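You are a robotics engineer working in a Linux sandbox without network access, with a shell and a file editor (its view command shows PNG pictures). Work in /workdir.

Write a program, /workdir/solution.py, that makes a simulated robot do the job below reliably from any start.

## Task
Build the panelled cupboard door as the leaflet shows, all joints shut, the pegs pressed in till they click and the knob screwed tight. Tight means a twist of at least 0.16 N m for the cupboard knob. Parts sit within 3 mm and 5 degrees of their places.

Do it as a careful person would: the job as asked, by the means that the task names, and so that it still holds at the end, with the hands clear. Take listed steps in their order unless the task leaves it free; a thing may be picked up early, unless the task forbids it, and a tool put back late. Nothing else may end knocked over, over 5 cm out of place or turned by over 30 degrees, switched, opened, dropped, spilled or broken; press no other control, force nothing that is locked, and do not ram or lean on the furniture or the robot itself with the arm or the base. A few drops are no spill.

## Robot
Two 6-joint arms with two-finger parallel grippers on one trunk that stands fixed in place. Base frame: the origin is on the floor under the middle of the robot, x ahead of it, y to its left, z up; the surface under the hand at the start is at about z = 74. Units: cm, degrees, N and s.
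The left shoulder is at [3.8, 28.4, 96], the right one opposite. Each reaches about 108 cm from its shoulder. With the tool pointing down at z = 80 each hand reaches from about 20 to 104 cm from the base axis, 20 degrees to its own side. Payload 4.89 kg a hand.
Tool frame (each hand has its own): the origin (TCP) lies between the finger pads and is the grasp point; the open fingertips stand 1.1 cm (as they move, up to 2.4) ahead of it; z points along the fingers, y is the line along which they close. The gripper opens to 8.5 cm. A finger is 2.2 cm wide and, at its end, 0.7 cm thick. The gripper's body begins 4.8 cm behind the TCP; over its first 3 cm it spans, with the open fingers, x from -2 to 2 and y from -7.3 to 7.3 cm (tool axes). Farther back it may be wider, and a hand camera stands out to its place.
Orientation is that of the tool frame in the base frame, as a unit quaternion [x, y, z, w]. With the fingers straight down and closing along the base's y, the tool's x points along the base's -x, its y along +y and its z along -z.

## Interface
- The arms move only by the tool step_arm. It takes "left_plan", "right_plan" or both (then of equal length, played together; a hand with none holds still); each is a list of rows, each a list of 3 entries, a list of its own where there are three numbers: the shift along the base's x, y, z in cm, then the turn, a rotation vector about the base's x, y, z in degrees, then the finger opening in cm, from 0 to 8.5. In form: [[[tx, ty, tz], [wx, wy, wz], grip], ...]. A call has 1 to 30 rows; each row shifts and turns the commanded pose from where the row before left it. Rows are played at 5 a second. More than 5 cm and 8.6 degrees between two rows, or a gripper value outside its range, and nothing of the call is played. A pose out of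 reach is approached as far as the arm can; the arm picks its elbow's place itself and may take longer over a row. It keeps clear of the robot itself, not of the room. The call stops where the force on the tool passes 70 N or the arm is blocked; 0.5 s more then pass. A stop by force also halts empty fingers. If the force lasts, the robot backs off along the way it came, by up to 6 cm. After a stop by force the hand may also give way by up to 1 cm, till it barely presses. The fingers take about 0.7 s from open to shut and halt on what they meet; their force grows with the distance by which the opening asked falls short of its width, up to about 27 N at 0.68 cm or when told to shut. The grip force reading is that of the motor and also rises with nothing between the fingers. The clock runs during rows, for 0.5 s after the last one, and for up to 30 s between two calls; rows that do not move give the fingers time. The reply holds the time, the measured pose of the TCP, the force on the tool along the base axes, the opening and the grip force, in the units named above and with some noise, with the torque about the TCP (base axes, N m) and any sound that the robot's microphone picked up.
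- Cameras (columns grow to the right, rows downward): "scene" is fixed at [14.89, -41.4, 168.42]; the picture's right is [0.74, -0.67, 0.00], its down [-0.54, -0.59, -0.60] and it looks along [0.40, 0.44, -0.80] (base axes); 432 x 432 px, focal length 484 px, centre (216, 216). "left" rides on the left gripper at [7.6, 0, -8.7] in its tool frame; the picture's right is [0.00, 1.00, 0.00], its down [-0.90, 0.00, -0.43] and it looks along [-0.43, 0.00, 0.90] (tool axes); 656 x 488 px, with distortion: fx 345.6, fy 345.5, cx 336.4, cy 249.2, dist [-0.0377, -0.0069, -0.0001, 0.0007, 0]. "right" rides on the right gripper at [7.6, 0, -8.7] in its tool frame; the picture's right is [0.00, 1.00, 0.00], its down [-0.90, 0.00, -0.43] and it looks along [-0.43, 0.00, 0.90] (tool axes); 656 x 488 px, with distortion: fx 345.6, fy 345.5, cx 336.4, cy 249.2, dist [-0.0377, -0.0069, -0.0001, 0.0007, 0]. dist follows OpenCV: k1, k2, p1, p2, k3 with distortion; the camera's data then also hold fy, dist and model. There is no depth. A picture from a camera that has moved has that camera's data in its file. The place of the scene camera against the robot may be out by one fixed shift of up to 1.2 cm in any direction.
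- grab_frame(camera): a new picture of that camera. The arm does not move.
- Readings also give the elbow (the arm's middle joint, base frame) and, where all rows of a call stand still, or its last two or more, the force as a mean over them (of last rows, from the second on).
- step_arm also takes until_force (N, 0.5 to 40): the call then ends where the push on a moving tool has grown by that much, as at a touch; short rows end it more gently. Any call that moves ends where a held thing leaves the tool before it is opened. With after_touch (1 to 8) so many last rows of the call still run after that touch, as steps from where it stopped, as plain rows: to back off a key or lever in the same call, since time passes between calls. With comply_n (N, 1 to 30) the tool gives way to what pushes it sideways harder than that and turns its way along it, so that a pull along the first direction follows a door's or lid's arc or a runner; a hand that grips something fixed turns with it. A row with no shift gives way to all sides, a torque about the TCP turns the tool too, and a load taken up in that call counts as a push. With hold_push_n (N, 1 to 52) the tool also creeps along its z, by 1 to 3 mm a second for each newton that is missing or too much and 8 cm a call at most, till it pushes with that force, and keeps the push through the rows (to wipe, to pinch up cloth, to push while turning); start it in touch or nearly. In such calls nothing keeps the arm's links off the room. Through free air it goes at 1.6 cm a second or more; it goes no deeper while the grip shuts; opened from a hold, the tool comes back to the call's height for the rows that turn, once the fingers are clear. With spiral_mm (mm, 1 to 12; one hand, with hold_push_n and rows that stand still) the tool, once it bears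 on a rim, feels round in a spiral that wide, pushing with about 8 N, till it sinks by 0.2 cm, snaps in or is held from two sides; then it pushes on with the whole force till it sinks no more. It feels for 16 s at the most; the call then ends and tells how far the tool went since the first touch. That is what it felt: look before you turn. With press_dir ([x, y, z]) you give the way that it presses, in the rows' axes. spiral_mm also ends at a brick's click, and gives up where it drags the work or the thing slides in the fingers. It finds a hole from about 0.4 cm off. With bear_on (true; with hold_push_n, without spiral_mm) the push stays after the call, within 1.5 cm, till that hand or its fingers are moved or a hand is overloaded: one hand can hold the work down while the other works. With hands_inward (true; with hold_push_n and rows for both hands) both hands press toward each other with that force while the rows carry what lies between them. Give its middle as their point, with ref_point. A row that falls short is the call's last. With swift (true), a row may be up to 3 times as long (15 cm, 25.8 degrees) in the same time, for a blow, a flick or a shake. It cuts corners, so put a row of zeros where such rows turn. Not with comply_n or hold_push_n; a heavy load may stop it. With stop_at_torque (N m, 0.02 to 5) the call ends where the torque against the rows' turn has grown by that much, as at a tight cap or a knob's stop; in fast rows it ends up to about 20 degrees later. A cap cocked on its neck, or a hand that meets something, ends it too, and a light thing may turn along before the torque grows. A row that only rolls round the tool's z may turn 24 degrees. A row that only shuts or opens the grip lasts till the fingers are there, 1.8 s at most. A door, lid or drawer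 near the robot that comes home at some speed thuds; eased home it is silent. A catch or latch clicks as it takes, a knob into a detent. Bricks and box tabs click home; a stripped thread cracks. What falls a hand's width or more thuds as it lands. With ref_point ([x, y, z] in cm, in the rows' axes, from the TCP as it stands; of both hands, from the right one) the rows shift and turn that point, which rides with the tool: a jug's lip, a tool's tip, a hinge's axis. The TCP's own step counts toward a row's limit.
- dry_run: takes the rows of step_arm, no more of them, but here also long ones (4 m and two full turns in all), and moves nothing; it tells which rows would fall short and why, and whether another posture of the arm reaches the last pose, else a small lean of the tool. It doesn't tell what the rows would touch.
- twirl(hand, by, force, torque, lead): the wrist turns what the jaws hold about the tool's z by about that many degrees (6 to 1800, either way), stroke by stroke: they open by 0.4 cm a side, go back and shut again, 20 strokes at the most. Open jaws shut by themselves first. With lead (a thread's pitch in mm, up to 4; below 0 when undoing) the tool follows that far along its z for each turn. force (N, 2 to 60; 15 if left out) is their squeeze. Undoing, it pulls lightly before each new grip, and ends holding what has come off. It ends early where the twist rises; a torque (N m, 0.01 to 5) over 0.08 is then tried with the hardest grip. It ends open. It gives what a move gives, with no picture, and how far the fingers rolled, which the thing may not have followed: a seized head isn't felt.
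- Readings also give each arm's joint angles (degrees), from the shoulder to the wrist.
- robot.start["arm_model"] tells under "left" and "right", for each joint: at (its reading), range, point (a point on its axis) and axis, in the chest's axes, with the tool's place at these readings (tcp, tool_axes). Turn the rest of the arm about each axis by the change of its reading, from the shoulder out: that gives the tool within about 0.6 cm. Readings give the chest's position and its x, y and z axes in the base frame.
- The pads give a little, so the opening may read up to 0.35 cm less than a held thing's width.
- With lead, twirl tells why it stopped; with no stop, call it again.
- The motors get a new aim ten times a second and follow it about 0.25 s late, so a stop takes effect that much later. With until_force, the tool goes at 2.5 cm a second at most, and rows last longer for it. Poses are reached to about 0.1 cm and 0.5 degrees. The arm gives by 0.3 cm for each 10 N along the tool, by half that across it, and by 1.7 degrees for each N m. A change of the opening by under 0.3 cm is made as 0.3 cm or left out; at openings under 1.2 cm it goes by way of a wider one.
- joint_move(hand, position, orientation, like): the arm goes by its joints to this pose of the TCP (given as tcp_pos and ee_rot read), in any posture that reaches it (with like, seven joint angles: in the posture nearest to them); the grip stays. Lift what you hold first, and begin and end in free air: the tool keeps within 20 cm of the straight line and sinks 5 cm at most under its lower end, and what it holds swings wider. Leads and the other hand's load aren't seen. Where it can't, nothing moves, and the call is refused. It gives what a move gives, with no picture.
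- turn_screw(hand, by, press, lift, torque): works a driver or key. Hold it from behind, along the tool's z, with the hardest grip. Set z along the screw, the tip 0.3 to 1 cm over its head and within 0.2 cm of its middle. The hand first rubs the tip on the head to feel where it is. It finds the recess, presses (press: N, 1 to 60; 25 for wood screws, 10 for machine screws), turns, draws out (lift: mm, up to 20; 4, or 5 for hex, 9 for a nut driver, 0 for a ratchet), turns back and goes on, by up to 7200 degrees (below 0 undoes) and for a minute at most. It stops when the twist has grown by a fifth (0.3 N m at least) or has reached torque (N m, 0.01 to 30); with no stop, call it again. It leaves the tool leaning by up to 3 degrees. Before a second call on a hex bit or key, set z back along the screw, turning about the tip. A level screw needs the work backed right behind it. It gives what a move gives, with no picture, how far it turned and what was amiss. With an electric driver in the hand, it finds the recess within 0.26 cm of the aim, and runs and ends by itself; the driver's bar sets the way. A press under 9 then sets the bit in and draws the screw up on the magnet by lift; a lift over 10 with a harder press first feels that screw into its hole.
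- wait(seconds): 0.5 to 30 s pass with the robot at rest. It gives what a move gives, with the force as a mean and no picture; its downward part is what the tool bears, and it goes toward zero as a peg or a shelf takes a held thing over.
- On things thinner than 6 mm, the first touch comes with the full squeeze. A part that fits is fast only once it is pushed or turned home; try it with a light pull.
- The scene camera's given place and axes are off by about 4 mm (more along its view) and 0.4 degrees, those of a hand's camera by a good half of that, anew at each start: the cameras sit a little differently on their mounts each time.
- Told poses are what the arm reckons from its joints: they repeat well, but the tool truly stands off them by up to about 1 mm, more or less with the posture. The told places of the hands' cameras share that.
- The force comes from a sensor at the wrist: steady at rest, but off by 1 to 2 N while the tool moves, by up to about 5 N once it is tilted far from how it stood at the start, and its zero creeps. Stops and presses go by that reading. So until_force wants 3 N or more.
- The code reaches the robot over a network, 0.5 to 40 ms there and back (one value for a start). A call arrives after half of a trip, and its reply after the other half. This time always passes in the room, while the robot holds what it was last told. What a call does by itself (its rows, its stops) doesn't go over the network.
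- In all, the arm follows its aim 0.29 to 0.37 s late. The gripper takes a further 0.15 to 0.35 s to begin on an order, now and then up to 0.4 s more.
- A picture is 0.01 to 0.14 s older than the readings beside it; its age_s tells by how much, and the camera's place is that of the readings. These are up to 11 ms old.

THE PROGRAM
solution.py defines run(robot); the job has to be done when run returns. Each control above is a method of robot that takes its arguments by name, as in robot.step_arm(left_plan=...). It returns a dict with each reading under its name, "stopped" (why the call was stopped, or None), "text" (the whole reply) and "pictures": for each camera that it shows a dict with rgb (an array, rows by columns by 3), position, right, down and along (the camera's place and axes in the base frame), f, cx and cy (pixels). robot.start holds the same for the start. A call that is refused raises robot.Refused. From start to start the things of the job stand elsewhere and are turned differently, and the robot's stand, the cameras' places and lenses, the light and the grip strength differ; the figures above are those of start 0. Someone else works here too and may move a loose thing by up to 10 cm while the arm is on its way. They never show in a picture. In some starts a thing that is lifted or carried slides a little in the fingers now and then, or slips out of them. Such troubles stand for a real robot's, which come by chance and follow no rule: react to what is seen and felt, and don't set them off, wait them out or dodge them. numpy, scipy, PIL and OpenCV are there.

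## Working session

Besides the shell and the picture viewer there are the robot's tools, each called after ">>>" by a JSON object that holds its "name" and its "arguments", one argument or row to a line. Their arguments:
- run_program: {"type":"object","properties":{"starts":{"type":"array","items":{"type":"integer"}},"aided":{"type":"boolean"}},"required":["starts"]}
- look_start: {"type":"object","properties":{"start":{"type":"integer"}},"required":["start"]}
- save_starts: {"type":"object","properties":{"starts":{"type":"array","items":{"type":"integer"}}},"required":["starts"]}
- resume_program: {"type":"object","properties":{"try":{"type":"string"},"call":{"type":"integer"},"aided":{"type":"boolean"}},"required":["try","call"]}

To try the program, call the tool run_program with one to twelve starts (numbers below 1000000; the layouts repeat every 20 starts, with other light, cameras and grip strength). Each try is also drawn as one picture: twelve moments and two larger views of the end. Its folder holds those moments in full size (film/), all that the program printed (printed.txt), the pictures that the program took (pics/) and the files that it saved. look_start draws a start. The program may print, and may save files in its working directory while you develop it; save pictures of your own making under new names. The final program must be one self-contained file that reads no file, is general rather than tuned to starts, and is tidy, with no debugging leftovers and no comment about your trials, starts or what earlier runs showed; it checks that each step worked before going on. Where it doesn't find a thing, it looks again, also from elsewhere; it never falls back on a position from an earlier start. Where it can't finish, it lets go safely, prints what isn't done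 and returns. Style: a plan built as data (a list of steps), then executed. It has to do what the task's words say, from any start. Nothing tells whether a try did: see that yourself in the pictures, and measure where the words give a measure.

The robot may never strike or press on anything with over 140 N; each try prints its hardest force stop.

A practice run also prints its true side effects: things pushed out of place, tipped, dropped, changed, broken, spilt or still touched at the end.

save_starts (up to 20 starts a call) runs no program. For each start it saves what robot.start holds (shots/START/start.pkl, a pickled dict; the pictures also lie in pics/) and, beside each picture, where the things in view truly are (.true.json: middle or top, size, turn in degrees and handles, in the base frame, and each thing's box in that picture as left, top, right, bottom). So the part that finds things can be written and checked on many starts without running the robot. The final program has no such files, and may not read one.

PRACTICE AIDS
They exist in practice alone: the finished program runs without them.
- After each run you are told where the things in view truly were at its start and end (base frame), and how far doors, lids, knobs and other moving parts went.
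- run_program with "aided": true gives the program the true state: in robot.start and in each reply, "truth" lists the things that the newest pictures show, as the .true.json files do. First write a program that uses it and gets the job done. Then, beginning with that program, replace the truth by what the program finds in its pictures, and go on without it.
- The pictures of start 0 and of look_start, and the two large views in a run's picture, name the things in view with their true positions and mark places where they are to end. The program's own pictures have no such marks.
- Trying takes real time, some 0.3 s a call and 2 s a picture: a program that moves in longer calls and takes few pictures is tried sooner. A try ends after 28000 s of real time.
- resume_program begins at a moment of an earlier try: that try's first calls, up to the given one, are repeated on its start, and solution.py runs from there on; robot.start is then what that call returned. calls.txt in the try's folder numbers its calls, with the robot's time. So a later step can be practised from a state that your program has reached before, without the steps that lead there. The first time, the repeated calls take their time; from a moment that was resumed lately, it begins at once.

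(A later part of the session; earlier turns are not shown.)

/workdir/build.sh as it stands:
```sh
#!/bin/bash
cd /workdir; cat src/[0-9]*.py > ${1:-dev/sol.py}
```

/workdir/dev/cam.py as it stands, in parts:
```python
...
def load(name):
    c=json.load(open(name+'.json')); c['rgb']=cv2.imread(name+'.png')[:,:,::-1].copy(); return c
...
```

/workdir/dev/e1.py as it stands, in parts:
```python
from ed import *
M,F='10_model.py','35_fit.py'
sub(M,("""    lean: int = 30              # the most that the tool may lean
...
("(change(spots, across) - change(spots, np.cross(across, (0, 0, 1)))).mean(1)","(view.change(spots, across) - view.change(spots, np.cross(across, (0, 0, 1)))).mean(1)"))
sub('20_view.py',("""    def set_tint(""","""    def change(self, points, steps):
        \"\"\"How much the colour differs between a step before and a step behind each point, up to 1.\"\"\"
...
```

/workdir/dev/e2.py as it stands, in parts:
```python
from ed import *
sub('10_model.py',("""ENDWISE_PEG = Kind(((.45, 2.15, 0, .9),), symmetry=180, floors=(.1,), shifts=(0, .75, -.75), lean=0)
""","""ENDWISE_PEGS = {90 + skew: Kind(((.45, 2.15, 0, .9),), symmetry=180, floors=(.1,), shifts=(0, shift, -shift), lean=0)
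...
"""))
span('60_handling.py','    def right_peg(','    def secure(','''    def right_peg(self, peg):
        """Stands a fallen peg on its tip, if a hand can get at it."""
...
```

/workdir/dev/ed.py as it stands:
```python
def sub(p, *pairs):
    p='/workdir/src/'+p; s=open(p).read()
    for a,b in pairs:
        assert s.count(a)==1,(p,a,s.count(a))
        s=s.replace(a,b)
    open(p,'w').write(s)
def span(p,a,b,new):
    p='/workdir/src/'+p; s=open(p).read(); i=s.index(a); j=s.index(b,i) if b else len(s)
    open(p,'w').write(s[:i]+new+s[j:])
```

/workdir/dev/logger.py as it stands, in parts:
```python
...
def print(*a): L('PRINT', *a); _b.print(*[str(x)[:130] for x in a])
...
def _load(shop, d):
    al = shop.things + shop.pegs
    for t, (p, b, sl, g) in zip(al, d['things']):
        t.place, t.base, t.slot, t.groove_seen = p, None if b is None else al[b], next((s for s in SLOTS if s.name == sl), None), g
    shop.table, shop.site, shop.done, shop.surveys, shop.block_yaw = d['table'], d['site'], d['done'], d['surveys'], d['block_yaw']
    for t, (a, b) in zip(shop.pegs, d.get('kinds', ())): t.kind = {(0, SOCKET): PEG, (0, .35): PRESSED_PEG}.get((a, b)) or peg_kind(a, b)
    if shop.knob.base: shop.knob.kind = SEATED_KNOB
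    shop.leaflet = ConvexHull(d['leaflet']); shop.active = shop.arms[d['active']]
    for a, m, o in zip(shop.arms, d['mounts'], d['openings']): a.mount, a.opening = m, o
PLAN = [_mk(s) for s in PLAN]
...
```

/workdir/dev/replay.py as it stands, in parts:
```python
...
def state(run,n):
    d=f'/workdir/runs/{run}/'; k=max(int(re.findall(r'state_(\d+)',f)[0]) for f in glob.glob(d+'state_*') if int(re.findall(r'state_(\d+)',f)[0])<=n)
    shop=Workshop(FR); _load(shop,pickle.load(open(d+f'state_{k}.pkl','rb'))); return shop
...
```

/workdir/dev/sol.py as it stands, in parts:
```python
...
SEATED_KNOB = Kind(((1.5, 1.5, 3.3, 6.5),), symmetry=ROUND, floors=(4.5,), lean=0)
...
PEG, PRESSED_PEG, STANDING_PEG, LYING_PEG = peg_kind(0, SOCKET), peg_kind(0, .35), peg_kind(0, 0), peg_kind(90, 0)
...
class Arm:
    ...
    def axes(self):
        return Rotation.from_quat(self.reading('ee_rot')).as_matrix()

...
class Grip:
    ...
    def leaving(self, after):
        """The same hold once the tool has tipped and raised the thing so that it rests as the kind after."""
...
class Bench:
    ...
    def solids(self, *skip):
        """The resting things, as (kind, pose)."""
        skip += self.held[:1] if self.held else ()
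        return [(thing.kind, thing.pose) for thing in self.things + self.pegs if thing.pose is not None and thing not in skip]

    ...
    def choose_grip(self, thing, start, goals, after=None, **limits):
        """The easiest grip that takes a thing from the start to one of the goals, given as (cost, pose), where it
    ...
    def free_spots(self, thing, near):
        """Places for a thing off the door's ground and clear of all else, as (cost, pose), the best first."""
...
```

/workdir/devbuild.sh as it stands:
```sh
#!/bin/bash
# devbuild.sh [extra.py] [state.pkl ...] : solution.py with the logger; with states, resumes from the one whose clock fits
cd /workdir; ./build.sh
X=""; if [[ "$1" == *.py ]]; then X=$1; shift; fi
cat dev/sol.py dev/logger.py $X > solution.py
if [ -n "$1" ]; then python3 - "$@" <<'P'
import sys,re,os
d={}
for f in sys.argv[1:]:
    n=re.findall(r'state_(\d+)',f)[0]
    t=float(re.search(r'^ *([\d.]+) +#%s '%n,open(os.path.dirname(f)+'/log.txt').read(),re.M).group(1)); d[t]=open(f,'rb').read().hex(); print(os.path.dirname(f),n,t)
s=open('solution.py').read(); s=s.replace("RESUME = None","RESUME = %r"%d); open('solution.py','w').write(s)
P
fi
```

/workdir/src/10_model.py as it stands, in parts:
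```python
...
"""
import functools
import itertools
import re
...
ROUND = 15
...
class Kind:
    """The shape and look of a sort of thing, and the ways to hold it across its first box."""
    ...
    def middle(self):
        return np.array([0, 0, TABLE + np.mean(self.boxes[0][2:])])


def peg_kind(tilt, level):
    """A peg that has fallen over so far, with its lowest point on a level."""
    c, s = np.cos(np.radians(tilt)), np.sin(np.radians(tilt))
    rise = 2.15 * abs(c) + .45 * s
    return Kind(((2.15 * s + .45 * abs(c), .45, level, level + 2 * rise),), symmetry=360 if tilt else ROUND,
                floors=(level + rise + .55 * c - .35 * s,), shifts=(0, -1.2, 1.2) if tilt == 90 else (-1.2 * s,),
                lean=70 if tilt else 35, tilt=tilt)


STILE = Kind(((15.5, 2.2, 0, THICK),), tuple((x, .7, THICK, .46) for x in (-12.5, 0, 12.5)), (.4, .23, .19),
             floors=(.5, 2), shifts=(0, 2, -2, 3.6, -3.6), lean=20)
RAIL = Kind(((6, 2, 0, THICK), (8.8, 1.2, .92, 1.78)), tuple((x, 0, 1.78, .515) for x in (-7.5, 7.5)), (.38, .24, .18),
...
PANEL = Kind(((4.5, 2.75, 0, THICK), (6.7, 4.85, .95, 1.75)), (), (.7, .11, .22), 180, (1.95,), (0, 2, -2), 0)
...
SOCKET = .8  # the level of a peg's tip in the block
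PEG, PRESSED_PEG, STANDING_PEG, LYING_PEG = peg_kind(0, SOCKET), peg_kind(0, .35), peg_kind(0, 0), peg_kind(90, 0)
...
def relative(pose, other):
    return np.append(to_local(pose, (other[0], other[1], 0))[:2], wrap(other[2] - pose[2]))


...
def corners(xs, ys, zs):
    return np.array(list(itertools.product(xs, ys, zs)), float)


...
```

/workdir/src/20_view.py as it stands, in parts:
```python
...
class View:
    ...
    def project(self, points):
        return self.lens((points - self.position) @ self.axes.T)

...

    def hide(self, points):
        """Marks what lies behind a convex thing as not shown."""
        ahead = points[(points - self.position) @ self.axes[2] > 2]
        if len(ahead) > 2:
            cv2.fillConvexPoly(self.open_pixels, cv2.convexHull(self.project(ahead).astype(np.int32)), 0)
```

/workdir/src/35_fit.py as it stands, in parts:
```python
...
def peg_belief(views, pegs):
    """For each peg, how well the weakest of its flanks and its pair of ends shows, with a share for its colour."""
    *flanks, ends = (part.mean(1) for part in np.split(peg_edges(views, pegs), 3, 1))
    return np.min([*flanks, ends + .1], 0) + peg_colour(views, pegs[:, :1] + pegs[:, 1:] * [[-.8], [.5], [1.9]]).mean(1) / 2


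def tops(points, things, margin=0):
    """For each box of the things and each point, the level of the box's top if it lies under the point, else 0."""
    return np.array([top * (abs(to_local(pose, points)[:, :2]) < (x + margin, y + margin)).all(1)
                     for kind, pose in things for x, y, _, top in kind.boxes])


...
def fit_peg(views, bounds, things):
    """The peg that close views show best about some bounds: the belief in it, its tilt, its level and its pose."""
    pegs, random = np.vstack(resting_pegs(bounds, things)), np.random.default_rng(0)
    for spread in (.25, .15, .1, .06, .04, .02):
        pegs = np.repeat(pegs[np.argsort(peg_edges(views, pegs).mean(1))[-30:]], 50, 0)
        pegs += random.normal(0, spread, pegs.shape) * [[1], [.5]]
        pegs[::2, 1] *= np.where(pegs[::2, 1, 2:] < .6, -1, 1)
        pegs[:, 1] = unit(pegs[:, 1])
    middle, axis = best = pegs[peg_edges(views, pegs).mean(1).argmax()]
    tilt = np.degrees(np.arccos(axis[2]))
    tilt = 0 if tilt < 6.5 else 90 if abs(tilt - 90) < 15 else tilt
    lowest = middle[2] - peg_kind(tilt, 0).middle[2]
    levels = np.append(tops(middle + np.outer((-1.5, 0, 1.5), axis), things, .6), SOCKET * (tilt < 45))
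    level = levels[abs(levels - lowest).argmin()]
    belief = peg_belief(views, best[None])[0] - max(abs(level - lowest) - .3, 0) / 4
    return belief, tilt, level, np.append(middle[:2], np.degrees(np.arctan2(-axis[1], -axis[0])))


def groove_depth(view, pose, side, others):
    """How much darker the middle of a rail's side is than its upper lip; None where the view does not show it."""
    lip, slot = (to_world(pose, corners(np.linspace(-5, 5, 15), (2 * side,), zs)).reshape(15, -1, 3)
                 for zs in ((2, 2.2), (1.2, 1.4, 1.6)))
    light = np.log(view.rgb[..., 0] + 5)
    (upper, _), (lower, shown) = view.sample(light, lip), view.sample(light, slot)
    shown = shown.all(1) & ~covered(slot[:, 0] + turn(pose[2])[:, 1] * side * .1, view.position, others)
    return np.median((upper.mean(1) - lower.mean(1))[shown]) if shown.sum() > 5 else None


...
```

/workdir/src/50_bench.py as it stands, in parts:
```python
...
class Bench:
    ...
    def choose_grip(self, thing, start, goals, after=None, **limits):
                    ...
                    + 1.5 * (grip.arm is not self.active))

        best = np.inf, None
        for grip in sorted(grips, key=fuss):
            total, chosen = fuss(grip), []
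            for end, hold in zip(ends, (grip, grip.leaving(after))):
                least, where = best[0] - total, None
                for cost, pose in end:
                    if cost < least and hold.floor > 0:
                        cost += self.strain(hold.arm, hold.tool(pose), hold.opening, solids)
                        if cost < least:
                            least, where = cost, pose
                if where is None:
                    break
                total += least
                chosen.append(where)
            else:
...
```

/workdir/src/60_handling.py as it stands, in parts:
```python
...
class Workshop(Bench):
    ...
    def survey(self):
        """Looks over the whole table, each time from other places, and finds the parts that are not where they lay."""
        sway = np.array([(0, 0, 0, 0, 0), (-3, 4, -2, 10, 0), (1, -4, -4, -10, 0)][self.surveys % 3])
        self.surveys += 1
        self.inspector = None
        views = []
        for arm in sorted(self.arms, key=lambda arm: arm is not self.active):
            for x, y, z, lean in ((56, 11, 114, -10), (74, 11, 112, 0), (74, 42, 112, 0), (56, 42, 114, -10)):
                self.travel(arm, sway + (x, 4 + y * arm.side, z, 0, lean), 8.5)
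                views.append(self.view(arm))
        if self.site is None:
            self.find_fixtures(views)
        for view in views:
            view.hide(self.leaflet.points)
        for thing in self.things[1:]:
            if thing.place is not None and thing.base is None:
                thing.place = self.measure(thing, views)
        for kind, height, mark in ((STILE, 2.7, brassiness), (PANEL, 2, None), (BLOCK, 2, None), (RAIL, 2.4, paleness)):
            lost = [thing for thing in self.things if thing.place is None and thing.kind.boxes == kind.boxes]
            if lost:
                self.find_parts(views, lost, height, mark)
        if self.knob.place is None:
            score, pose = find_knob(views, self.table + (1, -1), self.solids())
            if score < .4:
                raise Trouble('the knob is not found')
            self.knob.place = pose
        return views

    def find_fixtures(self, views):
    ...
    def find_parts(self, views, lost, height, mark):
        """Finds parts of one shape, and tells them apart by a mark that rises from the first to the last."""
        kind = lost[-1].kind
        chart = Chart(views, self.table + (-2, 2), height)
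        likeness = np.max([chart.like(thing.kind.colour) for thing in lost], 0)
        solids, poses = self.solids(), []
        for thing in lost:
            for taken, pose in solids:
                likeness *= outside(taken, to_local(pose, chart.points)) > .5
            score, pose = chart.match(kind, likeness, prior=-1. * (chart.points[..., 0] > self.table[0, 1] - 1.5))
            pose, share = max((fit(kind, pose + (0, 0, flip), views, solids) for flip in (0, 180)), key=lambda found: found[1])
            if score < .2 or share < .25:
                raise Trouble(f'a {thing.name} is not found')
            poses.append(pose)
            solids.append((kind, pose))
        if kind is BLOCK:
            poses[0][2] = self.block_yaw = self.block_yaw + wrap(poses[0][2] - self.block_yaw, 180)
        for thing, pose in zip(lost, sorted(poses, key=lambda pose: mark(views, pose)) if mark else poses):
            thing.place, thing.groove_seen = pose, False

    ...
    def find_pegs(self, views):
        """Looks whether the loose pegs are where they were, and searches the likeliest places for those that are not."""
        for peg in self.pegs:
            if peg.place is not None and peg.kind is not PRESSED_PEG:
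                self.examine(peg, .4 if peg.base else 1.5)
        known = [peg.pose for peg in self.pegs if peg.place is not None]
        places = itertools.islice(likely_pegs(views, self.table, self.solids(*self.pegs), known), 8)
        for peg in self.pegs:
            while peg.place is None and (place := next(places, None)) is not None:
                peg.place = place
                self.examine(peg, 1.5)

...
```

```bash
cd /workdir/dev && cat > t_rank2.py <<'E'
import pickle,numpy as np
D=sum((pickle.load(open(f'../data/rk{i}.pkl','rb')) for i in (1,2)),[])
FS={'cur':lambda fl,h,t,c:np.minimum(fl,(h+t)/2+.1)+c/2,
   'old':lambda fl,h,t,c:np.min([fl,h,t+.15],0)+c/3,
   'e0':lambda fl,h,t,c:np.minimum(fl,(h+t)/2)+c/2,
   'e0c':lambda fl,h,t,c:np.minimum(fl,(h+t)/2)+c/3,
   'em':lambda fl,h,t,c:np.minimum(fl,(h+t)/2-.1)+c/2,
   'emc':lambda fl,h,t,c:np.minimum(fl,(h+t)/2-.1)+c/3,
   'prod':lambda fl,h,t,c:np.cbrt(np.maximum(fl,0)*np.maximum(h+t,0)/2*c),
   }
for hide in (0,1):
  for k,f in FS.items():
    ranks=[]
    for d in D:
        F=d['F']; b=f(np.minimum(F[:,0],F[:,1]),F[:,2],F[:,3],F[:,4]).copy(); P=d['pegs'][:,0,:2]
        if hide: b[d['lf']<0]=0
        for p in d['known']: b[np.linalg.norm(P-p[:2],axis=1)<.8]=0
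        r=99
        for i in range(40):
            p=P[b.argmax()]
            if np.hypot(*(p-d['T'][:2]))<2: r=i; break
            b[np.linalg.norm(P-p,axis=1)<2]=0
        ranks.append(r)
    ranks=np.array(ranks); print(hide,k,len(ranks),(ranks==0).sum(),[(d['run'][2]+d['run'][9:],int(r)) for d,r in zip(D,ranks) if r>2])
E
python3 t_rank2.py
```

```text
0 cur 69 52 [('164', 3), ('166', 3), ('260', 10), ('261', 14), ('261', 13), ('273', 9), ('273', 6), ('273', 20), ('274', 18), ('274', 28)]
0 old 69 56 [('164', 6), ('166', 3), ('171', 5), ('260', 5), ('261', 6), ('273', 26), ('274', 14), ('274', 16), ('277', 11)]
0 e0 69 55 [('164', 7), ('166', 4), ('260', 10), ('261', 21), ('261', 9), ('273', 13), ('273', 6), ('273', 27), ('274', 9), ('274', 27), ('277', 3)]
0 e0c 69 56 [('164', 3), ('260', 10), ('261', 12), ('261', 3), ('273', 6), ('273', 5), ('273', 27), ('274', 7), ('274', 21)]
0 em 69 52 [('164', 12), ('171', 3), ('260', 8), ('261', 23), ('264', 6), ('273', 16), ('273', 9), ('273', 39), ('274', 10), ('274', 22), ('277', 3), ('277', 9)]
0 emc 69 57 [('164', 12), ('164', 3), ('260', 8), ('261', 17), ('273', 10), ('273', 4), ('273', 99), ('274', 8), ('274', 15)]
0 prod 69 53 [('164', 3), ('166', 3), ('260', 11), ('261', 12), ('261', 11), ('264', 7), ('273', 9), ('273', 6), ('273', 18), ('274', 12), ('274', 32)]
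1 cur 69 52 [('164', 3), ('166', 3), ('260', 10), ('261', 14), ('261', 13), ('273', 9), ('273', 6), ('273', 19), ('274', 17), ('274', 28)]
1 old 69 56 [('164', 6), ('166', 3), ('171', 5), ('260', 5), ('261', 6), ('273', 25), ('274', 13), ('274', 16), ('277', 11)]
1 e0 69 55 [('164', 7), ('166', 4), ('260', 10), ('261', 20), ('261', 9), ('273', 13), ('273', 6), ('273', 26), ('274', 9), ('274', 27), ('277', 3)]
1 e0c 69 56 [('164', 3), ('260', 10), ('261', 11), ('261', 3), ('273', 6), ('273', 5), ('273', 26), ('274', 7), ('274', 21)]
1 em 69 52 [('164', 12), ('171', 3), ('260', 8), ('261', 23), ('264', 6), ('273', 16), ('273', 9), ('273', 38), ('274', 10), ('274', 22), ('277', 3), ('277', 9)]
1 emc 69 57 [('164', 12), ('164', 3), ('260', 8), ('261', 17), ('273', 10), ('273', 4), ('273', 99), ('274', 8), ('274', 15)]
1 prod 69 53 [('164', 3), ('166', 3), ('260', 11), ('261', 12), ('261', 11), ('264', 7), ('273', 9), ('273', 6), ('273', 17), ('274', 12), ('274', 32)]
```

```bash
cd /workdir/dev && python3 - <<'E'
from ed import *
span('10_model.py','def peg_kind','STILE = Kind','''def peg_kind(tilt, level):
    """A peg that has fallen over so far, with its lowest point on a level. It is held toward its upper end."""
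    c, s = abs(np.cos(np.radians(tilt))), np.sin(np.radians(tilt))
    rise = 2.15 * c + .45 * s
    floor = level + rise + .55 * c - .35 * s
    return Kind(((2.15 * s + .45 * c, .45, level, level + 2 * rise),), symmetry=360 if tilt else ROUND,
                floors=(floor, floor + .35) if tilt % 90 else (floor,), lean=70 if tilt else 35, tilt=tilt,
                shifts=(0, -1.2, 1.2) if tilt == 90 else (1.2 * s * np.sign(tilt - 90), 0)[:1 + (tilt > 45)])


''')
sub('10_model.py',('import functools\n','import copy\nimport functools\n'))
span('20_view.py','    def hide(',None,'''    def without(self, points):
        """The same view, with what lies behind a convex thing marked as not shown."""
        view = copy.copy(self)
        ahead = points[(points - self.position) @ self.axes[2] > 2]
        if len(ahead) > 2:
            hull = cv2.convexHull(self.project(ahead).astype(np.int32))
            view.open_pixels = cv2.fillConvexPoly(self.open_pixels.copy(), hull, 0)
        return view
''')
span('35_fit.py',"    tilt = np.degrees(np.arccos(axis[2]))\n","def groove_depth",'''    seen = np.degrees(np.arccos(axis[2]))
    below = tops(middle + np.outer((-1.5, 0, 1.5), axis), things, .6).ravel()
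    tilts = (0,) if seen < 10 else (90,) if abs(seen - 90) < 8 else (90, seen) if abs(seen - 90) < 15 else (seen,)
    misfit, tilt, level = min((abs(peg_kind(tilt, level).middle[2] - middle[2]), tilt, level)
                              for tilt in tilts for level in {*below, SOCKET * (tilt == 0)})
    like_recess = tilt == 90 and level == PANEL.boxes[1][3]
    belief = peg_belief(views, best[None])[0] - max(misfit - .3, 0) / 4 - .15 * like_recess
    return belief, tilt, level, np.append(middle[:2], np.degrees(np.arctan2(-axis[1], -axis[0])))


''')
sub('60_handling.py',('''        for view in views:
            view.hide(self.leaflet.points)
''','''        whole, views = views, [view.without(self.leaflet.points) for view in views]
'''),('''            self.knob.place = pose
        return views
''','''            self.knob.place = pose
        return whole
'''),("self.solids(*self.pegs), known), 8)","self.solids(*self.pegs), known), 30)"),
("f'a {thing.name} is not found'","f'the {thing.name} is not found'"))
E
cd /workdir && ./build.sh && cd dev && cat > a_tmp.py <<'E'
from replay import *
for s,c,yaws,tilt,lv in ((60,(82.7,1.4),range(0,360,30),119,1.2),(78,(77.9,-11.6),range(0,360,30),119,1.1)):
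    run=f'032_start{s}'; log=open(f'../runs/{run}/log.txt').read(); ns=[int(x) for x in re.findall(r'#(\d+) pic',log.split('PRINT')[-3])][:8]
    shop=state(run,ns[0]); print(s,relative(shop.door,np.append(c,0)))
E
python3 a_tmp.py; grep -h -A12 'joint peg' ../runs/032_start60/printed.txt | head; python3 - <<'E'
import glob,json
print(open(sorted(glob.glob('/workdir/runs/032_start60/pics/*.json'))[50]).read()[:600])
E
```

```text
60 [ 0.92 -6.01 -0.18]
78 [  1.24 -13.47  -0.2 ]
{"position": [66.4, 46.09, 120.64], "right": [0.0003, 1.0, -0.0013], "down": [0.9026, 0.0004, 0.4304], "along": [0.4304, -0.0013, -0.9026], "f": 345.6, "cx": 336.4, "cy": 249.2, "fy": 345.5, "dist": [-0.0377, -0.0069, -0.0001, 0.0007, 0], "model": "radial", "age_s": 0.107}
```

```bash
cd /workdir/dev && python3 - <<'E'
from ed import *
span('35_fit.py',"    like_recess = tilt","    return belief, tilt","""    like_recess = tilt == 90 and level == PANEL.boxes[1][3]
    belief = peg_belief(views, best[None])[0] - max(misfit - .3, 0) / 4 - .15 * like_recess
    if tilt % 90:
        level = max(middle[2] - peg_kind(tilt, 0).middle[2], 0)
""")
E
cd /workdir; for s in 60 61 78 77; do echo $s; grep -n -B1 'STEP right peg of the knob' runs/032_start$s/log.txt | head -2 | cut -c1-80; ls runs/032_start$s/state_* | sed 's/.*state_//; s/.pkl//' | sort -n | tr '\n' ' '; echo; done; echo 75;  grep -n -B2 'STEP left peg of the hinge' runs/032_start75/log.txt | sed -n 5,8p | cut -c1-80;  ls runs/032_start75/state_* | sed 's/.*state_//; s/.pkl//' | sort -n | tr '\n' ' '; head -5 runs/032_start75/calls.txt
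```

```text
60
949-1362.8   #728 press_peg r p[63.78, 6.97, 84.13] y30.5 l-0.4 F[-0.2, 0.7, -1.
950:1362.8 STEP right peg of the knob stile
0 19 35 52 69 96 110 139 171 199 226 253 292 293 366 382 496 520 626 680 705 728 804 881 956 1032 1110 
61
1071-1535.4   #825 press_peg l p[68.94, 16.53, 84.07] y-14.4 l0.1 F[0.2, 0.9, -0
1072:1535.4 STEP right peg of the knob stile
0 19 35 52 69 94 125 172 201 227 253 281 310 322 395 429 526 559 663 685 783 803 825 898 971 1044 1117 1190 
78
926-1266.9   #697 press_peg r p[58.74, 1.75, 84.1] y29.8 l-0.1 F[-0.2, 0.2, 0.0]
927:1266.9 STEP right peg of the knob stile
0 19 35 52 69 96 127 157 185 212 240 285 310 311 385 418 486 518 628 650 675 697 776 855 934 1013 1090 
77
1121-1602.2   #853 press_peg r p[63.69, 0.39, 84.07] y30.3 l-0.4 F[2.6, 1.8, -1.
1122:1602.2 STEP right peg of the knob stile
0 37 55 71 88 105 119 148 196 224 250 279 320 321 395 431 507 526 634 689 790 831 853 883 910 963 990 1051 
75
499- 622.2   #356 pic left
500- 622.2 fitpeg 3 [81.9, 10.0] belief 1.17 tilt 90.0 level 2.7 [81.7, 10.0, -8
501: 622.2 STEP left peg of the hinge stile
--
0 19 35 52 69 98 129 161 189 216 242 281 282 356 420 485 550 615 1 2.4 s step_arm
2 4.8 s step_arm
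3 8.2 s step_arm
4 8.2 s grab_frame
5 10.0 s step_arm
```

```bash
cd /workdir && python3 - <<'E'
s=open('dev/logger.py').read()
s=s.replace("    if shop.knob.base: shop.knob.kind = SEATED_KNOB\n","    if shop.knob.base: shop.knob.kind = SEATED_KNOB\n    shop.arms[0].clicks = sum(t.kind is PRESSED_PEG for t in shop.pegs)\n")
open('dev/logger.py','w').write(s)
E
./devbuild.sh runs/032_start60/state_728.pkl runs/032_start61/state_825.pkl runs/032_start78/state_697.pkl runs/032_start77/state_853.pkl runs/032_start75/state_356.pkl
```

```text
runs/032_start60 728 1362.8
runs/032_start61 825 1535.4
runs/032_start78 697 1266.9
runs/032_start77 853 1602.2
runs/032_start75 356 622.2
```

>>> {"name": "resume_program", "arguments": {
  "try": "032_start60",
  "call": 728,
  "aided": true
}}

```text
start 60: the program ran to its end; ended at 1915 s after 196 calls; force stops 0; side effects: none; picture: runs/033_start60/film.png
truly, at the start (base frame, cm): hinge stile middle [66.2, 3.6, 75.3], turned -44.0 degrees; knob stile middle [77.8, -35.7, 75.9], turned 172.0 degrees; end rail middle [53.2, 44.4, 75.3], turned -160.0 degrees; dark middle rail middle [68.7, 46.3, 75.3], turned 14.0 degrees; end rail middle [60.1, 26.5, 75.3], turned 104.0 degrees; raised panel middle [82.0, 42.6, 75.3], turned -178.0 degrees; raised panel middle [57.3, -20.9, 75.3], turned -111.0 degrees; joint peg middle [71.5, -14.1, 76.9], turned -99.0 degrees; joint peg middle [70.9, -17.7, 76.9], turned -99.0 degrees; joint peg middle [70.3, -21.2, 76.9], turned -99.0 degrees; joint peg middle [75.0, -14.7, 76.9], turned -99.0 degrees; joint peg middle [74.5, -18.3, 76.9], turned -99.0 degrees; joint peg middle [73.9, -21.8, 76.9], turned -99.0 degrees; cupboard knob middle [91.9, -24.3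, 75.6], turned -133.0 degrees; joint peg block middle [72.7, -18.0, 75.0], turned -99.0 degrees
truly, at the end (base frame, cm): hinge stile middle [79.5, 7.2, 75.3], turned -90.0 degrees; knob stile middle [63.1, 7.2, 75.9], turned 90.0 degrees; end rail middle [71.3, -5.3, 75.3], turned -90.0 degrees; dark middle rail middle [71.3, 7.1, 75.3], turned -90.0 degrees; end rail middle [71.3, 19.7, 75.3], turned 90.0 degrees; raised panel middle [71.4, 0.9, 75.3], turned 90.0 degrees; raised panel middle [71.3, 13.3, 75.3], turned -90.0 degrees; joint peg middle [63.8, -5.3, 76.5], turned -173.0 degrees; joint peg middle [78.8, -5.3, 76.5], turned 26.0 degrees; joint peg middle [63.8, 19.7, 76.5], turned -59.0 degrees; joint peg middle [78.8, 19.7, 76.5], turned -78.0 degrees; joint peg middle [78.8, 7.2, 76.5], turned -57.0 degrees; joint peg middle [63.8, 7.2, 76.5], turned -75.0 degrees; cupboard knob middle [62.9, 0.9, 78.3], turned -126.0 degrees
right peg of the knob stile: no peg can be brought to the hole
knob set: stopped in row 7 (right hand): the held thing left the tool; the commanded pose is now the measured one
The door is built.
```

>>> {"name": "resume_program", "arguments": {
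  "try": "032_start75",
  "call": 356,
  "aided": true
}}

```text
start 75: the program ran to its end; ended at 1248 s after 338 calls; force stops 0; side effects: none; picture: runs/034_start75/film.png
truly, at the start (base frame, cm): hinge stile middle [80.8, 5.5, 75.3], turned 86.0 degrees; knob stile middle [74.3, -35.0, 75.9], turned 9.0 degrees; end rail middle [64.5, -3.4, 75.3], turned -135.0 degrees; dark middle rail middle [70.0, 35.8, 75.3], turned -93.0 degrees; end rail middle [64.9, 16.1, 75.3], turned 166.0 degrees; raised panel middle [74.1, 47.6, 75.3], turned 66.0 degrees; raised panel middle [63.1, -18.1, 75.3], turned 86.0 degrees; joint peg middle [82.4, -17.4, 76.9], turned -91.0 degrees; joint peg middle [82.3, -21.0, 76.9], turned -91.0 degrees; joint peg middle [82.3, -24.6, 76.9], turned -91.0 degrees; joint peg middle [86.0, -17.5, 76.9], turned -91.0 degrees; joint peg middle [85.9, -21.1, 76.9], turned -91.0 degrees; joint peg middle [85.9, -24.7, 76.9], turned -91.0 degrees; cupboard knob middle [102.9, -20.2, 75.6], turned 165.0 degrees; joint peg block middle [84.1, -21.0, 75.0], turned -91.0 degrees; door leaflet middle [98.9, 7.0, 87.3], turned -90.0 degrees
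truly, at the end (base frame, cm): hinge stile middle [84.5, 5.9, 75.3], turned -90.0 degrees; knob stile middle [68.1, 5.8, 75.9], turned 90.0 degrees; end rail middle [76.3, -6.6, 75.3], turned -90.0 degrees; dark middle rail middle [76.3, 5.9, 75.3], turned -90.0 degrees; end rail middle [76.3, 18.4, 75.3], turned 90.0 degrees; raised panel middle [76.4, -0.2, 75.3], turned 90.0 degrees; raised panel middle [76.4, 12.3, 75.3], turned 90.0 degrees; joint peg middle [81.8, 9.8, 76.6], turned 136.0 degrees; joint peg middle [82.4, -20.9, 77.0], turned -93.0 degrees; joint peg middle [82.3, -24.3, 76.9], turned -93.0 degrees; joint peg middle [86.1, -17.4, 77.0], turned -93.0 degrees; joint peg middle [86.1, -20.9, 76.9], turned -93.0 degrees; joint peg middle [85.9, -24.5, 76.9], turned -93.0 degrees; cupboard knob middle [102.9, -20.2, 75.6], turned 165.0 degrees
left peg of the hinge stile: the fingers shut to 0.0 cm, which is not the peg
left peg of the hinge stile: the fingers shut to 0.0 cm, which is not the peg
left peg of the hinge stile: the fingers shut to 0.0 cm, which is not the peg
left peg of the hinge stile: the fingers shut to 0.0 cm, which is not the peg
left peg of the hinge stile: the fingers shut to 0.0 cm, which is not the peg
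left peg of the hinge stile: the fingers shut to 0.0 cm, which is not the peg
Not done: left peg of the hinge stile, middle peg of the hinge stile, right peg of the hinge stile, left peg of the knob stile, mi
```

```bash
cd /workdir && grep -E 'STEP|PRINT|fitpeg|tipped|grasped' runs/033_start60/log.txt | cut -c1-170 | head -40; echo; grep -E 'STEP|PRINT|fitpeg|tipped|grasp' runs/034_start75/log.txt | cut -c1-170 | head -24; sed -n '/STEP knob set/,/PRINT knob set/p' runs/033_start60/log.txt | cut -c1-200 | head -30
```

```text
   0.0 STEP right peg of the knob stile
1369.8 PRINT right peg of the knob stile: no peg can be brought to the hole
1416.9 fitpeg 3 [73.3, -0.9] belief 0.48 tilt 90.0 level 2.7 [73.7, -2.2, 1.2] err [-5.1, 3.05] z 76.5 tilt 0
1431.6 fitpeg 3 [82.3, 9.1] belief 0.56 tilt 90.0 level 1.8 [83.6, 8.1, 89.0] err [4.83, 0.85] z 76.5 tilt 0
1443.7 fitpeg 3 [82.3, 4.3] belief 0.6 tilt 90.0 level 1.8 [83.6, 5.8, -91.0] err [0.88, 4.38] z 76.6 tilt 119
1458.6 fitpeg 3 [69.1, -0.9] belief 0.41 tilt 90.0 level 2.7 [69.2, -2.3, -180.0] err [-9.59, 3.03] z 76.5 tilt 0
1473.5 fitpeg 3 [82.3, 0.3] belief 0.98 tilt 118.0 level 1.28 [82.6, 1.5, 178.7] err [-0.05, 0.1] z 76.6 tilt 119
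1473.5 STEP right peg of the knob stile
1494.5 grasped peg left 0 0 -10 3.0026321778115204 1.6
1510.1 tipped peg True 90 [64.83, 29.33, 0.0]
1519.8 fitpeg 3 [64.8, 29.3] belief 1.19 tilt 90.0 level 0.0 [64.7, 29.5, -1.5] err [0.03, 0.1] z 74.4 tilt 90
1530.0 grasped peg left 0 0 20 0.1000000000000002 1.6
1542.7 tipped peg True 0 [64.83, 29.33, 30.0]
1553.6 fitpeg 3 [64.8, 29.3] belief 1.07 tilt 0.0 level 0.0 [64.8, 29.5, -38.6] err [-0.08, 0.15] z 76.2 tilt 0
1562.4 grasped peg left -0.0 0 0 2.7 1.6
1584.4 STEP knob set
1613.4 grasped knob right 0 0 0 1.5 1.6
1621.0 PRINT knob set: stopped in row 7 (right hand): the held thing left the tool; the commanded pose is now the measured one
1651.8 STEP knob set
1668.2 grasped knob right 0 0 0 1.5 1.6
1691.3 STEP knob tight
1883.2 STEP door square
1896.3 grasped knob stile right 3.6 180 0 2 1.6
1914.6 PRINT The door is built.

   0.0 STEP left peg of the hinge stile
 630.8   #2 grasp l p[81.62, 10.59, 84.5] y-85.8 l20.0 F[1.0, 0.2, 0.3] g2.49   
 633.6   #3 grasp l p[81.55, 10.61, 79.51] y-85.8 l20.0 F[0.9, 0.0, 0.3] g2.44 {'until_force': 6}  
 634.8   #4 grasp l p[81.55, 10.61, 79.5] y-85.8 l20.0 F[1.0, -0.1, 0.1] g0.0   
 634.8 PRINT left peg of the hinge stile: the fingers shut to 0.0 cm, which is not the peg
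 677.7 fitpeg 3 [81.7, 10.0] belief 1.18 tilt 100.0 level 1.9 [81.7, 10.0, -85.4] err [0.07, 0.16] z 76.6 tilt 103
 691.4 fitpeg 3 [82.5, -20.8] belief 0.93 tilt 0.0 level 0.8 [82.5, -20.8, 46.0] err [0.06, 0.13] z 77.0 tilt 5
 703.1 fitpeg 3 [82.4, -24.2] belief 0.89 tilt 0.0 level 0.8 [82.3, -24.3, -29.9] err [0.05, -0.03] z 76.9 tilt 0
 714.8 fitpeg 3 [86.3, -17.2] belief 0.84 tilt 0.0 level 0.8 [86.2, -17.4, 0.1] err [0.14, -0.0] z 77.0 tilt 6
 726.4 fitpeg 3 [86.2, -20.8] belief 0.84 tilt 0.0 level 0.8 [86.2, -20.9, -32.4] err [0.07, -0.03] z 76.9 tilt 0
 738.1 fitpeg 3 [86.0, -24.4] belief 0.83 tilt 0.0 level 0.8 [86.0, -24.4, 30.4] err [0.09, 0.07] z 76.9 tilt 0
 738.1 STEP left peg of the hinge stile
 749.7   #67 grasp l p[81.6, 10.98, 84.44] y-85.2 l30.0 F[0.4, 0.7, -0.4] g2.55   
 750.7   #68 grasp l p[81.66, 10.81, 84.53] y-85.8 l30.0 F[0.0, 0.3, -0.1] g2.55   
 751.6   #69 grasp l p[81.56, 10.87, 84.52] y-85.3 l30.2 F[0.4, 0.2, -0.2] g2.55   
 754.5   #70 grasp l p[81.6, 10.85, 79.43] y-85.2 l30.0 F[0.7, 0.5, -0.6] g2.55 {'until_force': 6}  
 756.0   #71 grasp l p[81.6, 10.87, 79.48] y-85.2 l30.0 F[0.8, 0.5, 0.9] g0.0   
 756.0 PRINT left peg of the hinge stile: the fingers shut to 0.0 cm, which is not the peg
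 800.6 fitpeg 3 [81.7, 10.0] belief 1.19 tilt 101.0 level 1.87 [81.8, 10.1, -85.5] err [0.06, 0.26] z 76.6 tilt 102
 814.2 fitpeg 3 [82.5, -20.8] belief 0.92 tilt 0.0 level 0.8 [82.5, -20.9, 26.5] err [0.08, 0.03] z 77.0 tilt 5
 825.9 fitpeg 3 [82.5, -24.2] belief 0.91 tilt 0.0 level 0.8 [82.4, -24.3, 0.9] err [0.1, 0.02] z 76.9 tilt 0
 837.6 fitpeg 3 [86.3, -17.1] belief 0.82 tilt 0.0 level 0.8 [86.2, -17.4, 4.6] err [0.13, -0.01] z 77.0 tilt 6
 849.3 fitpeg 3 [86.2, -20.7] belief 0.83 tilt 0.0 level 0.8 [86.1, -20.9, -32.3] err [0.04, -0.04] z 76.9 tilt 0
 860.9 fitpeg 3 [86.1, -24.3] belief 0.88 tilt 0.0 level 0.8 [86.0, -24.5, -45.2] err [0.08, -0.03] z 76.9 tilt 0
1584.4 STEP knob set
1589.6   #108 look_down l p[50.1, 52.03, 104.04] y0.0 l-0.2 F[-0.2, -1.2, -1.6] g0.0   
1593.3   #109 look_down r p[96.17, -27.96, 85.03] y-45.1 l10.0 F[-0.1, 0.6, -0.8] g8.51   
1593.3   #110 pic right
1593.3 attitude 0.46 up [91.91, -24.31, 0.0] err [0.01, -0.01] -0.0 tilt 0
1596.7   #111 approach r p[96.19, -27.99, 86.01] y-45.1 l10.0 F[0.2, 0.2, -1.0] g8.51   
1599.4   #112 approach r p[60.53, -27.98, 86.05] y-45.0 l10.1 F[-0.1, 0.2, -0.9] g8.51   
1603.3   #113 approach r p[60.57, -24.37, 86.0] y60.1 l0.1 F[-0.7, -0.3, -1.3] g8.51   
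1605.8   #114 approach r p[91.89, -24.33, 86.04] y60.1 l-0.1 F[-0.2, 0.2, -0.9] g8.51   
1606.9   #115 approach r p[91.95, -24.26, 84.31] y60.0 l-0.1 F[0.0, 0.5, -0.9] g8.51   
1606.9   #116 pic right
1606.9 measure knob [91.91, -24.31, 0.0] -> [91.96, -24.21, 0.0] q0.39 err [0.06, 0.09] -0.0 tilt 0
1608.7   #117 grasp r p[91.9, -24.2, 82.84] y60.0 l-0.1 F[-0.2, 0.6, -0.7] g4.64   
1611.4   #118 grasp r p[92.02, -24.25, 77.8] y60.0 l0.3 F[-0.2, 0.4, -0.6] g4.64 {'until_force': 6}  
1613.4   #119 grasp r p[92.02, -24.26, 77.82] y60.0 l0.3 F[-0.1, 0.3, -0.6] g2.94   
1613.4 grasped knob right 0 0 0 1.5 1.6
1614.9   #120 lift r p[92.0, -24.17, 84.35] y60.0 l-0.1 F[-0.2, 0.4, -1.3] g2.94   
1616.0   #121 seat_knob r p[91.98, -24.19, 85.96] y60.0 l-0.1 F[0.2, 0.3, -1.2] g2.94   
1619.1   #122 seat_knob r p[60.52, -24.13, 85.99] y60.0 l-0.1 F[0.0, 0.4, -0.8] g2.91   
1621.0   #123 seat_knob r p[60.54, -6.63, 85.98] y36.2 l0.0 F[-0.2, 0.2, -0.9] g0.0  stopped in row 7 (right hand): the held thing left the tool; the commanded pose is now the measured one thud
1621.0 PRINT knob set: stopped in row 7 (right hand): the held thing left the tool; the commanded pose is now the measured one
1651.8 STEP knob set
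1655.7   #146 look_down l p[50.01, 52.03, 103.97] y-0.3 l0.3 F[-0.1, -0.2, -0.1] g8.51   
1659.0   #147 look_down r p[67.36, -13.17, 83.97] y-0.0 l0.0 F[-0.7, 0.3, -0.6] g8.48   
1659.0   #148 pic right
1659.0 attitude 0.58 up [60.27, -13.33, 0.0] err [-0.13, -0.03] -0.0 tilt 0
1662.2   #149 approach r p[60.3, -13.29, 84.34] y15.3 l-0.1 F[0.0, 0.3, -1.0] g8.48   
1662.2   #150 pic right
1662.2 measure knob [60.27, -13.33, 0.0] -> [60.47, -13.28, 0.0] q0.46 err [0.07, 0.02] -0.0 tilt 0
1663.4   #151 grasp r p[60.44, -13.31, 82.85] y14.7 l-0.1 F[-0.6, 0.4, -0.6] g4.61   
```

```bash
cd /workdir/dev && python3 - <<'E'
from ed import *
sub('10_model.py',("(1.2 * s * np.sign(tilt - 90), 0)[:1 + (tilt > 45)])","(1.2 * s * np.sign(tilt - 90),))"))
E
cd ..; ./build.sh; cd dev; cat > a_tmp.py <<'E'
from replay import *
for run,n,tilt,lv,pose in (('032_start60',728,118,1.28,(82.6,1.5,178.7)),('032_start75',356,100,1.9,(81.7,10,-85.4)),('032_start75',356,103,1.7,(81.7,10,-85.4))):
    shop=state(run,n); peg=next(p for p in shop.pegs if p.place is None or p.kind.tilt==90); peg.kind,peg.base,peg.place=peg_kind(tilt,lv),None,np.array(pose)
    spots = [(np.linalg.norm((spot - peg.pose)[:2]) / 8, spot * (1, 1, 0)) for near in corners((50, 65), (-40, -25, 25, 40), (0,)) for _, spot in shop.free_spots(peg, near)[:1]]
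    for after in STANDING_PEG,LYING_PEG:
        c=shop.choose_grip(peg,peg.pose,spots,after); print(run,after.tilt,c and (c[0].arm.name,c[0].shift,c[0].flip,c[0].lean,c[0].floor,c[0].slack,c[0].leaving(after).floor))
E
python3 a_tmp.py
```

```text
032_start60 0 None
032_start60 90 ('right', np.float64(1.0595371114307122), 0, -40, np.float64(2.9858679788077986), 1.6, np.float64(0.0021983004462768907))
032_start75 0 None
032_start75 90 ('left', np.float64(1.1817693036146495), 0, 0, np.float64(2.817330855001933), 1.6, np.float64(0.1530669629022552))
032_start75 0 None
032_start75 90 ('left', np.float64(1.1692440777422823), 0, 0, np.float64(2.754804853206959), 1.6, np.float64(0.06882378208777906))
```

```bash
cd /workdir/dev && python3 - <<'E'
from ed import *
sub('50_bench.py',("if cost < least and hold.floor > 0:","if cost < least and hold.floor > (-.5 if hold.kind.tilt else 0):"))
E
cd ..; ./build.sh; cd dev; python3 a_tmp.py; cd ..; ./devbuild.sh runs/032_start60/state_728.pkl runs/032_start61/state_825.pkl runs/032_start78/state_697.pkl runs/032_start77/state_853.pkl runs/032_start75/state_356.pkl
```

```text
032_start60 0 None
032_start60 90 ('right', np.float64(1.0595371114307122), 0, -5, np.float64(2.9858679788077986), 1.6, np.float64(-0.2731676159623804))
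032_start75 0 None
032_start75 90 ('left', np.float64(1.1817693036146495), 0, 0, np.float64(2.817330855001933), 1.6, np.float64(0.1530669629022552))
032_start75 0 None
032_start75 90 ('left', np.float64(1.1692440777422823), 0, 0, np.float64(2.754804853206959), 1.6, np.float64(0.06882378208777906))
runs/032_start60 728 1362.8
runs/032_start61 825 1535.4
runs/032_start78 697 1266.9
runs/032_start77 853 1602.2
runs/032_start75 356 622.2
```

>>> {"name": "resume_program", "arguments": {
  "try": "032_start75",
  "call": 356,
  "aided": true
}}

```text
start 75: the program ran to its end; ended at 1443 s after 465 calls; force stops 0; side effects: none; picture: runs/035_start75/film.png
truly, at the start (base frame, cm): hinge stile middle [80.8, 5.5, 75.3], turned 86.0 degrees; knob stile middle [74.3, -35.0, 75.9], turned 9.0 degrees; end rail middle [64.5, -3.4, 75.3], turned -135.0 degrees; dark middle rail middle [70.0, 35.8, 75.3], turned -93.0 degrees; end rail middle [64.9, 16.1, 75.3], turned 166.0 degrees; raised panel middle [74.1, 47.6, 75.3], turned 66.0 degrees; raised panel middle [63.1, -18.1, 75.3], turned 86.0 degrees; joint peg middle [82.4, -17.4, 76.9], turned -91.0 degrees; joint peg middle [82.3, -21.0, 76.9], turned -91.0 degrees; joint peg middle [82.3, -24.6, 76.9], turned -91.0 degrees; joint peg middle [86.0, -17.5, 76.9], turned -91.0 degrees; joint peg middle [85.9, -21.1, 76.9], turned -91.0 degrees; joint peg middle [85.9, -24.7, 76.9], turned -91.0 degrees; cupboard knob middle [102.9, -20.2, 75.6], turned 165.0 degrees; joint peg block middle [84.1, -21.0, 75.0], turned -91.0 degrees; door leaflet middle [98.9, 7.0, 87.3], turned -90.0 degrees
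truly, at the end (base frame, cm): hinge stile middle [84.5, 6.0, 75.3], turned -90.0 degrees; knob stile middle [68.1, 5.7, 75.9], turned 90.0 degrees; end rail middle [76.3, -6.6, 75.3], turned -89.0 degrees; dark middle rail middle [76.3, 5.9, 75.3], turned -89.0 degrees; end rail middle [76.3, 18.4, 75.3], turned 91.0 degrees; raised panel middle [76.4, -0.2, 75.3], turned 90.0 degrees; raised panel middle [76.4, 12.3, 75.3], turned 90.0 degrees; joint peg middle [81.6, 10.2, 76.2], turned -173.0 degrees; joint peg middle [83.8, 18.5, 76.5], turned -83.0 degrees; joint peg middle [83.8, 6.0, 76.5], turned -163.0 degrees; joint peg middle [83.8, -6.5, 76.5], turned -135.0 degrees; joint peg middle [68.8, 18.2, 76.5], turned -119.0 degrees; joint peg middle [68.8, 5.7, 76.5], turned -61.0 degrees; cupboard knob middle [102.9, -20.2, 75.6], turned 165.0 degrees
left peg of the hinge stile: the fingers shut to 0.0 cm, which is not the peg
left peg of the hinge stile: the fingers shut to 0.0 cm, which is not the peg
left peg of the hinge stile: the hinge stile is not seen where it lay
right peg of the knob stile: no peg can be brought to the hole
right peg of the knob stile: no peg can be brought to the hole
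right peg of the knob stile: no peg can be brought to the hole
right peg of the knob stile: no peg can be brought to the hole
right peg of the knob stile: no peg can be brought to the hole
right peg of the knob stile: no peg can be brought to the hole
Not done: right peg of the knob stile, knob set, knob tight, door square
```

>>> {"name": "resume_program", "arguments": {
  "try": "032_start78",
  "call": 697,
  "aided": true
}}

```text
start 78: the program ran to its end; ended at 2093 s after 347 calls; force stops 0; side effects: none; picture: runs/036_start78/film.png
truly, at the start (base frame, cm): hinge stile middle [56.5, -0.2, 75.3], turned -125.0 degrees; knob stile middle [67.8, -42.3, 75.9], turned 176.0 degrees; end rail middle [61.6, 21.1, 75.3], turned 106.0 degrees; dark middle rail middle [46.9, 29.9, 75.3], turned 169.0 degrees; end rail middle [55.7, 46.3, 75.3], turned -80.0 degrees; raised panel middle [77.8, 36.1, 75.3], turned 128.0 degrees; raised panel middle [53.1, -28.4, 75.3], turned 31.0 degrees; joint peg middle [73.1, -25.0, 76.9], turned -125.0 degrees; joint peg middle [71.0, -28.0, 76.9], turned -125.0 degrees; joint peg middle [68.9, -30.9, 76.9], turned -125.0 degrees; joint peg middle [76.0, -27.1, 76.9], turned -125.0 degrees; joint peg middle [73.9, -30.1, 76.9], turned -125.0 degrees; joint peg middle [71.8, -33.0, 76.9], turned -125.0 degrees; cupboard knob middle [83.3, -29.4, 75.6], turned -149.0 degrees; joint peg block middle [72.4, -29.0, 75.0], turned -125.0 degrees; door leaflet middle [88.9, 2.0, 87.3], turned -90.0 degrees
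truly, at the end (base frame, cm): hinge stile middle [74.5, 1.8, 75.3], turned -90.0 degrees; knob stile middle [58.1, 1.8, 75.9], turned 90.0 degrees; end rail middle [66.3, 14.3, 75.3], turned 90.0 degrees; dark middle rail middle [66.3, 1.8, 75.3], turned 90.0 degrees; end rail middle [66.3, -10.7, 75.3], turned -90.0 degrees; raised panel middle [66.4, -4.4, 75.3], turned 90.0 degrees; raised panel middle [66.3, 8.1, 75.3], turned 90.0 degrees; joint peg middle [73.8, 14.3, 76.5], turned -160.0 degrees; joint peg middle [58.8, -10.7, 76.5], turned -173.0 degrees; joint peg middle [58.8, 14.3, 76.5], turned -91.0 degrees; joint peg middle [73.8, 1.8, 76.5], turned -136.0 degrees; joint peg middle [73.8, -10.7, 76.5], turned -134.0 degrees; cupboard knob middle [57.9, -4.5, 78.3], turned -124.0 degrees; joint peg block middle [72.4, -29.0, 75.0], turned -125.0 degrees
right peg of the knob stile: no peg can be brought to the hole
right peg of the knob stile: the fingers shut to 0.0 cm, which is not the peg
The door is built.
```

>>> {"name": "resume_program", "arguments": {
  "try": "032_start77",
  "call": 853,
  "aided": true
}}

```text
start 77: the program ran to its end; ended at 1835 s after 141 calls; force stops 0; side effects: none; picture: runs/037_start77/film.png
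truly, at the start (base frame, cm): hinge stile middle [74.7, 0.4, 75.3], turned -87.0 degrees; knob stile middle [70.5, -39.1, 75.9], turned 13.0 degrees; end rail middle [58.8, 18.1, 75.3], turned -58.0 degrees; dark middle rail middle [63.1, 34.0, 75.3], turned -58.0 degrees; end rail middle [62.5, 47.8, 75.3], turned -110.0 degrees; raised panel middle [88.6, 37.7, 75.3], turned 12.0 degrees; raised panel middle [57.5, -12.1, 75.3], turned 61.0 degrees; joint peg middle [72.6, -21.3, 76.9], turned -108.0 degrees; joint peg middle [71.5, -24.7, 76.9], turned -108.0 degrees; joint peg middle [70.3, -28.2, 76.9], turned -108.0 degrees; joint peg middle [76.0, -22.5, 76.9], turned -108.0 degrees; joint peg middle [74.9, -25.9, 76.9], turned -108.0 degrees; joint peg middle [73.7, -29.3, 76.9], turned -108.0 degrees; cupboard knob middle [63.0, -26.0, 75.6], turned -44.0 degrees; joint peg block middle [73.2, -25.3, 75.0], turned -108.0 degrees; door leaflet middle [93.9, 2.0, 87.3], turned -90.0 degrees
truly, at the end (base frame, cm): hinge stile middle [79.5, 0.6, 75.3], turned -90.0 degrees; knob stile middle [63.1, 0.5, 75.9], turned 90.0 degrees; end rail middle [71.3, 13.0, 75.3], turned 90.0 degrees; dark middle rail middle [71.3, 0.5, 75.3], turned -90.0 degrees; end rail middle [71.3, -12.0, 75.3], turned -90.0 degrees; raised panel middle [71.4, -5.7, 75.3], turned 90.0 degrees; raised panel middle [71.4, 6.8, 75.3], turned -90.0 degrees; joint peg middle [78.8, 13.1, 76.5], turned 27.0 degrees; joint peg middle [78.8, 0.6, 76.5], turned -75.0 degrees; joint peg middle [63.8, 13.0, 76.5], turned -111.0 degrees; joint peg middle [82.8, -17.1, 74.4], turned -165.0 degrees; joint peg middle [78.8, -11.9, 76.5], turned -23.0 degrees; joint peg middle [63.8, 0.5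, 76.5], turned -74.0 degrees; cupboard knob middle [63.0, -26.0, 75.6], turned -44.0 degrees
right peg of the knob stile: no peg can be brought to the hole
right peg of the knob stile: no peg can be brought to the hole
right peg of the knob stile: no peg can be brought to the hole
right peg of the knob stile: no peg can be brought to the hole
right peg of the knob stile: no peg can be brought to the hole
right peg of the knob stile: no peg can be brought to the hole
Not done: right peg of the knob stile, knob set, knob tight, door square
```

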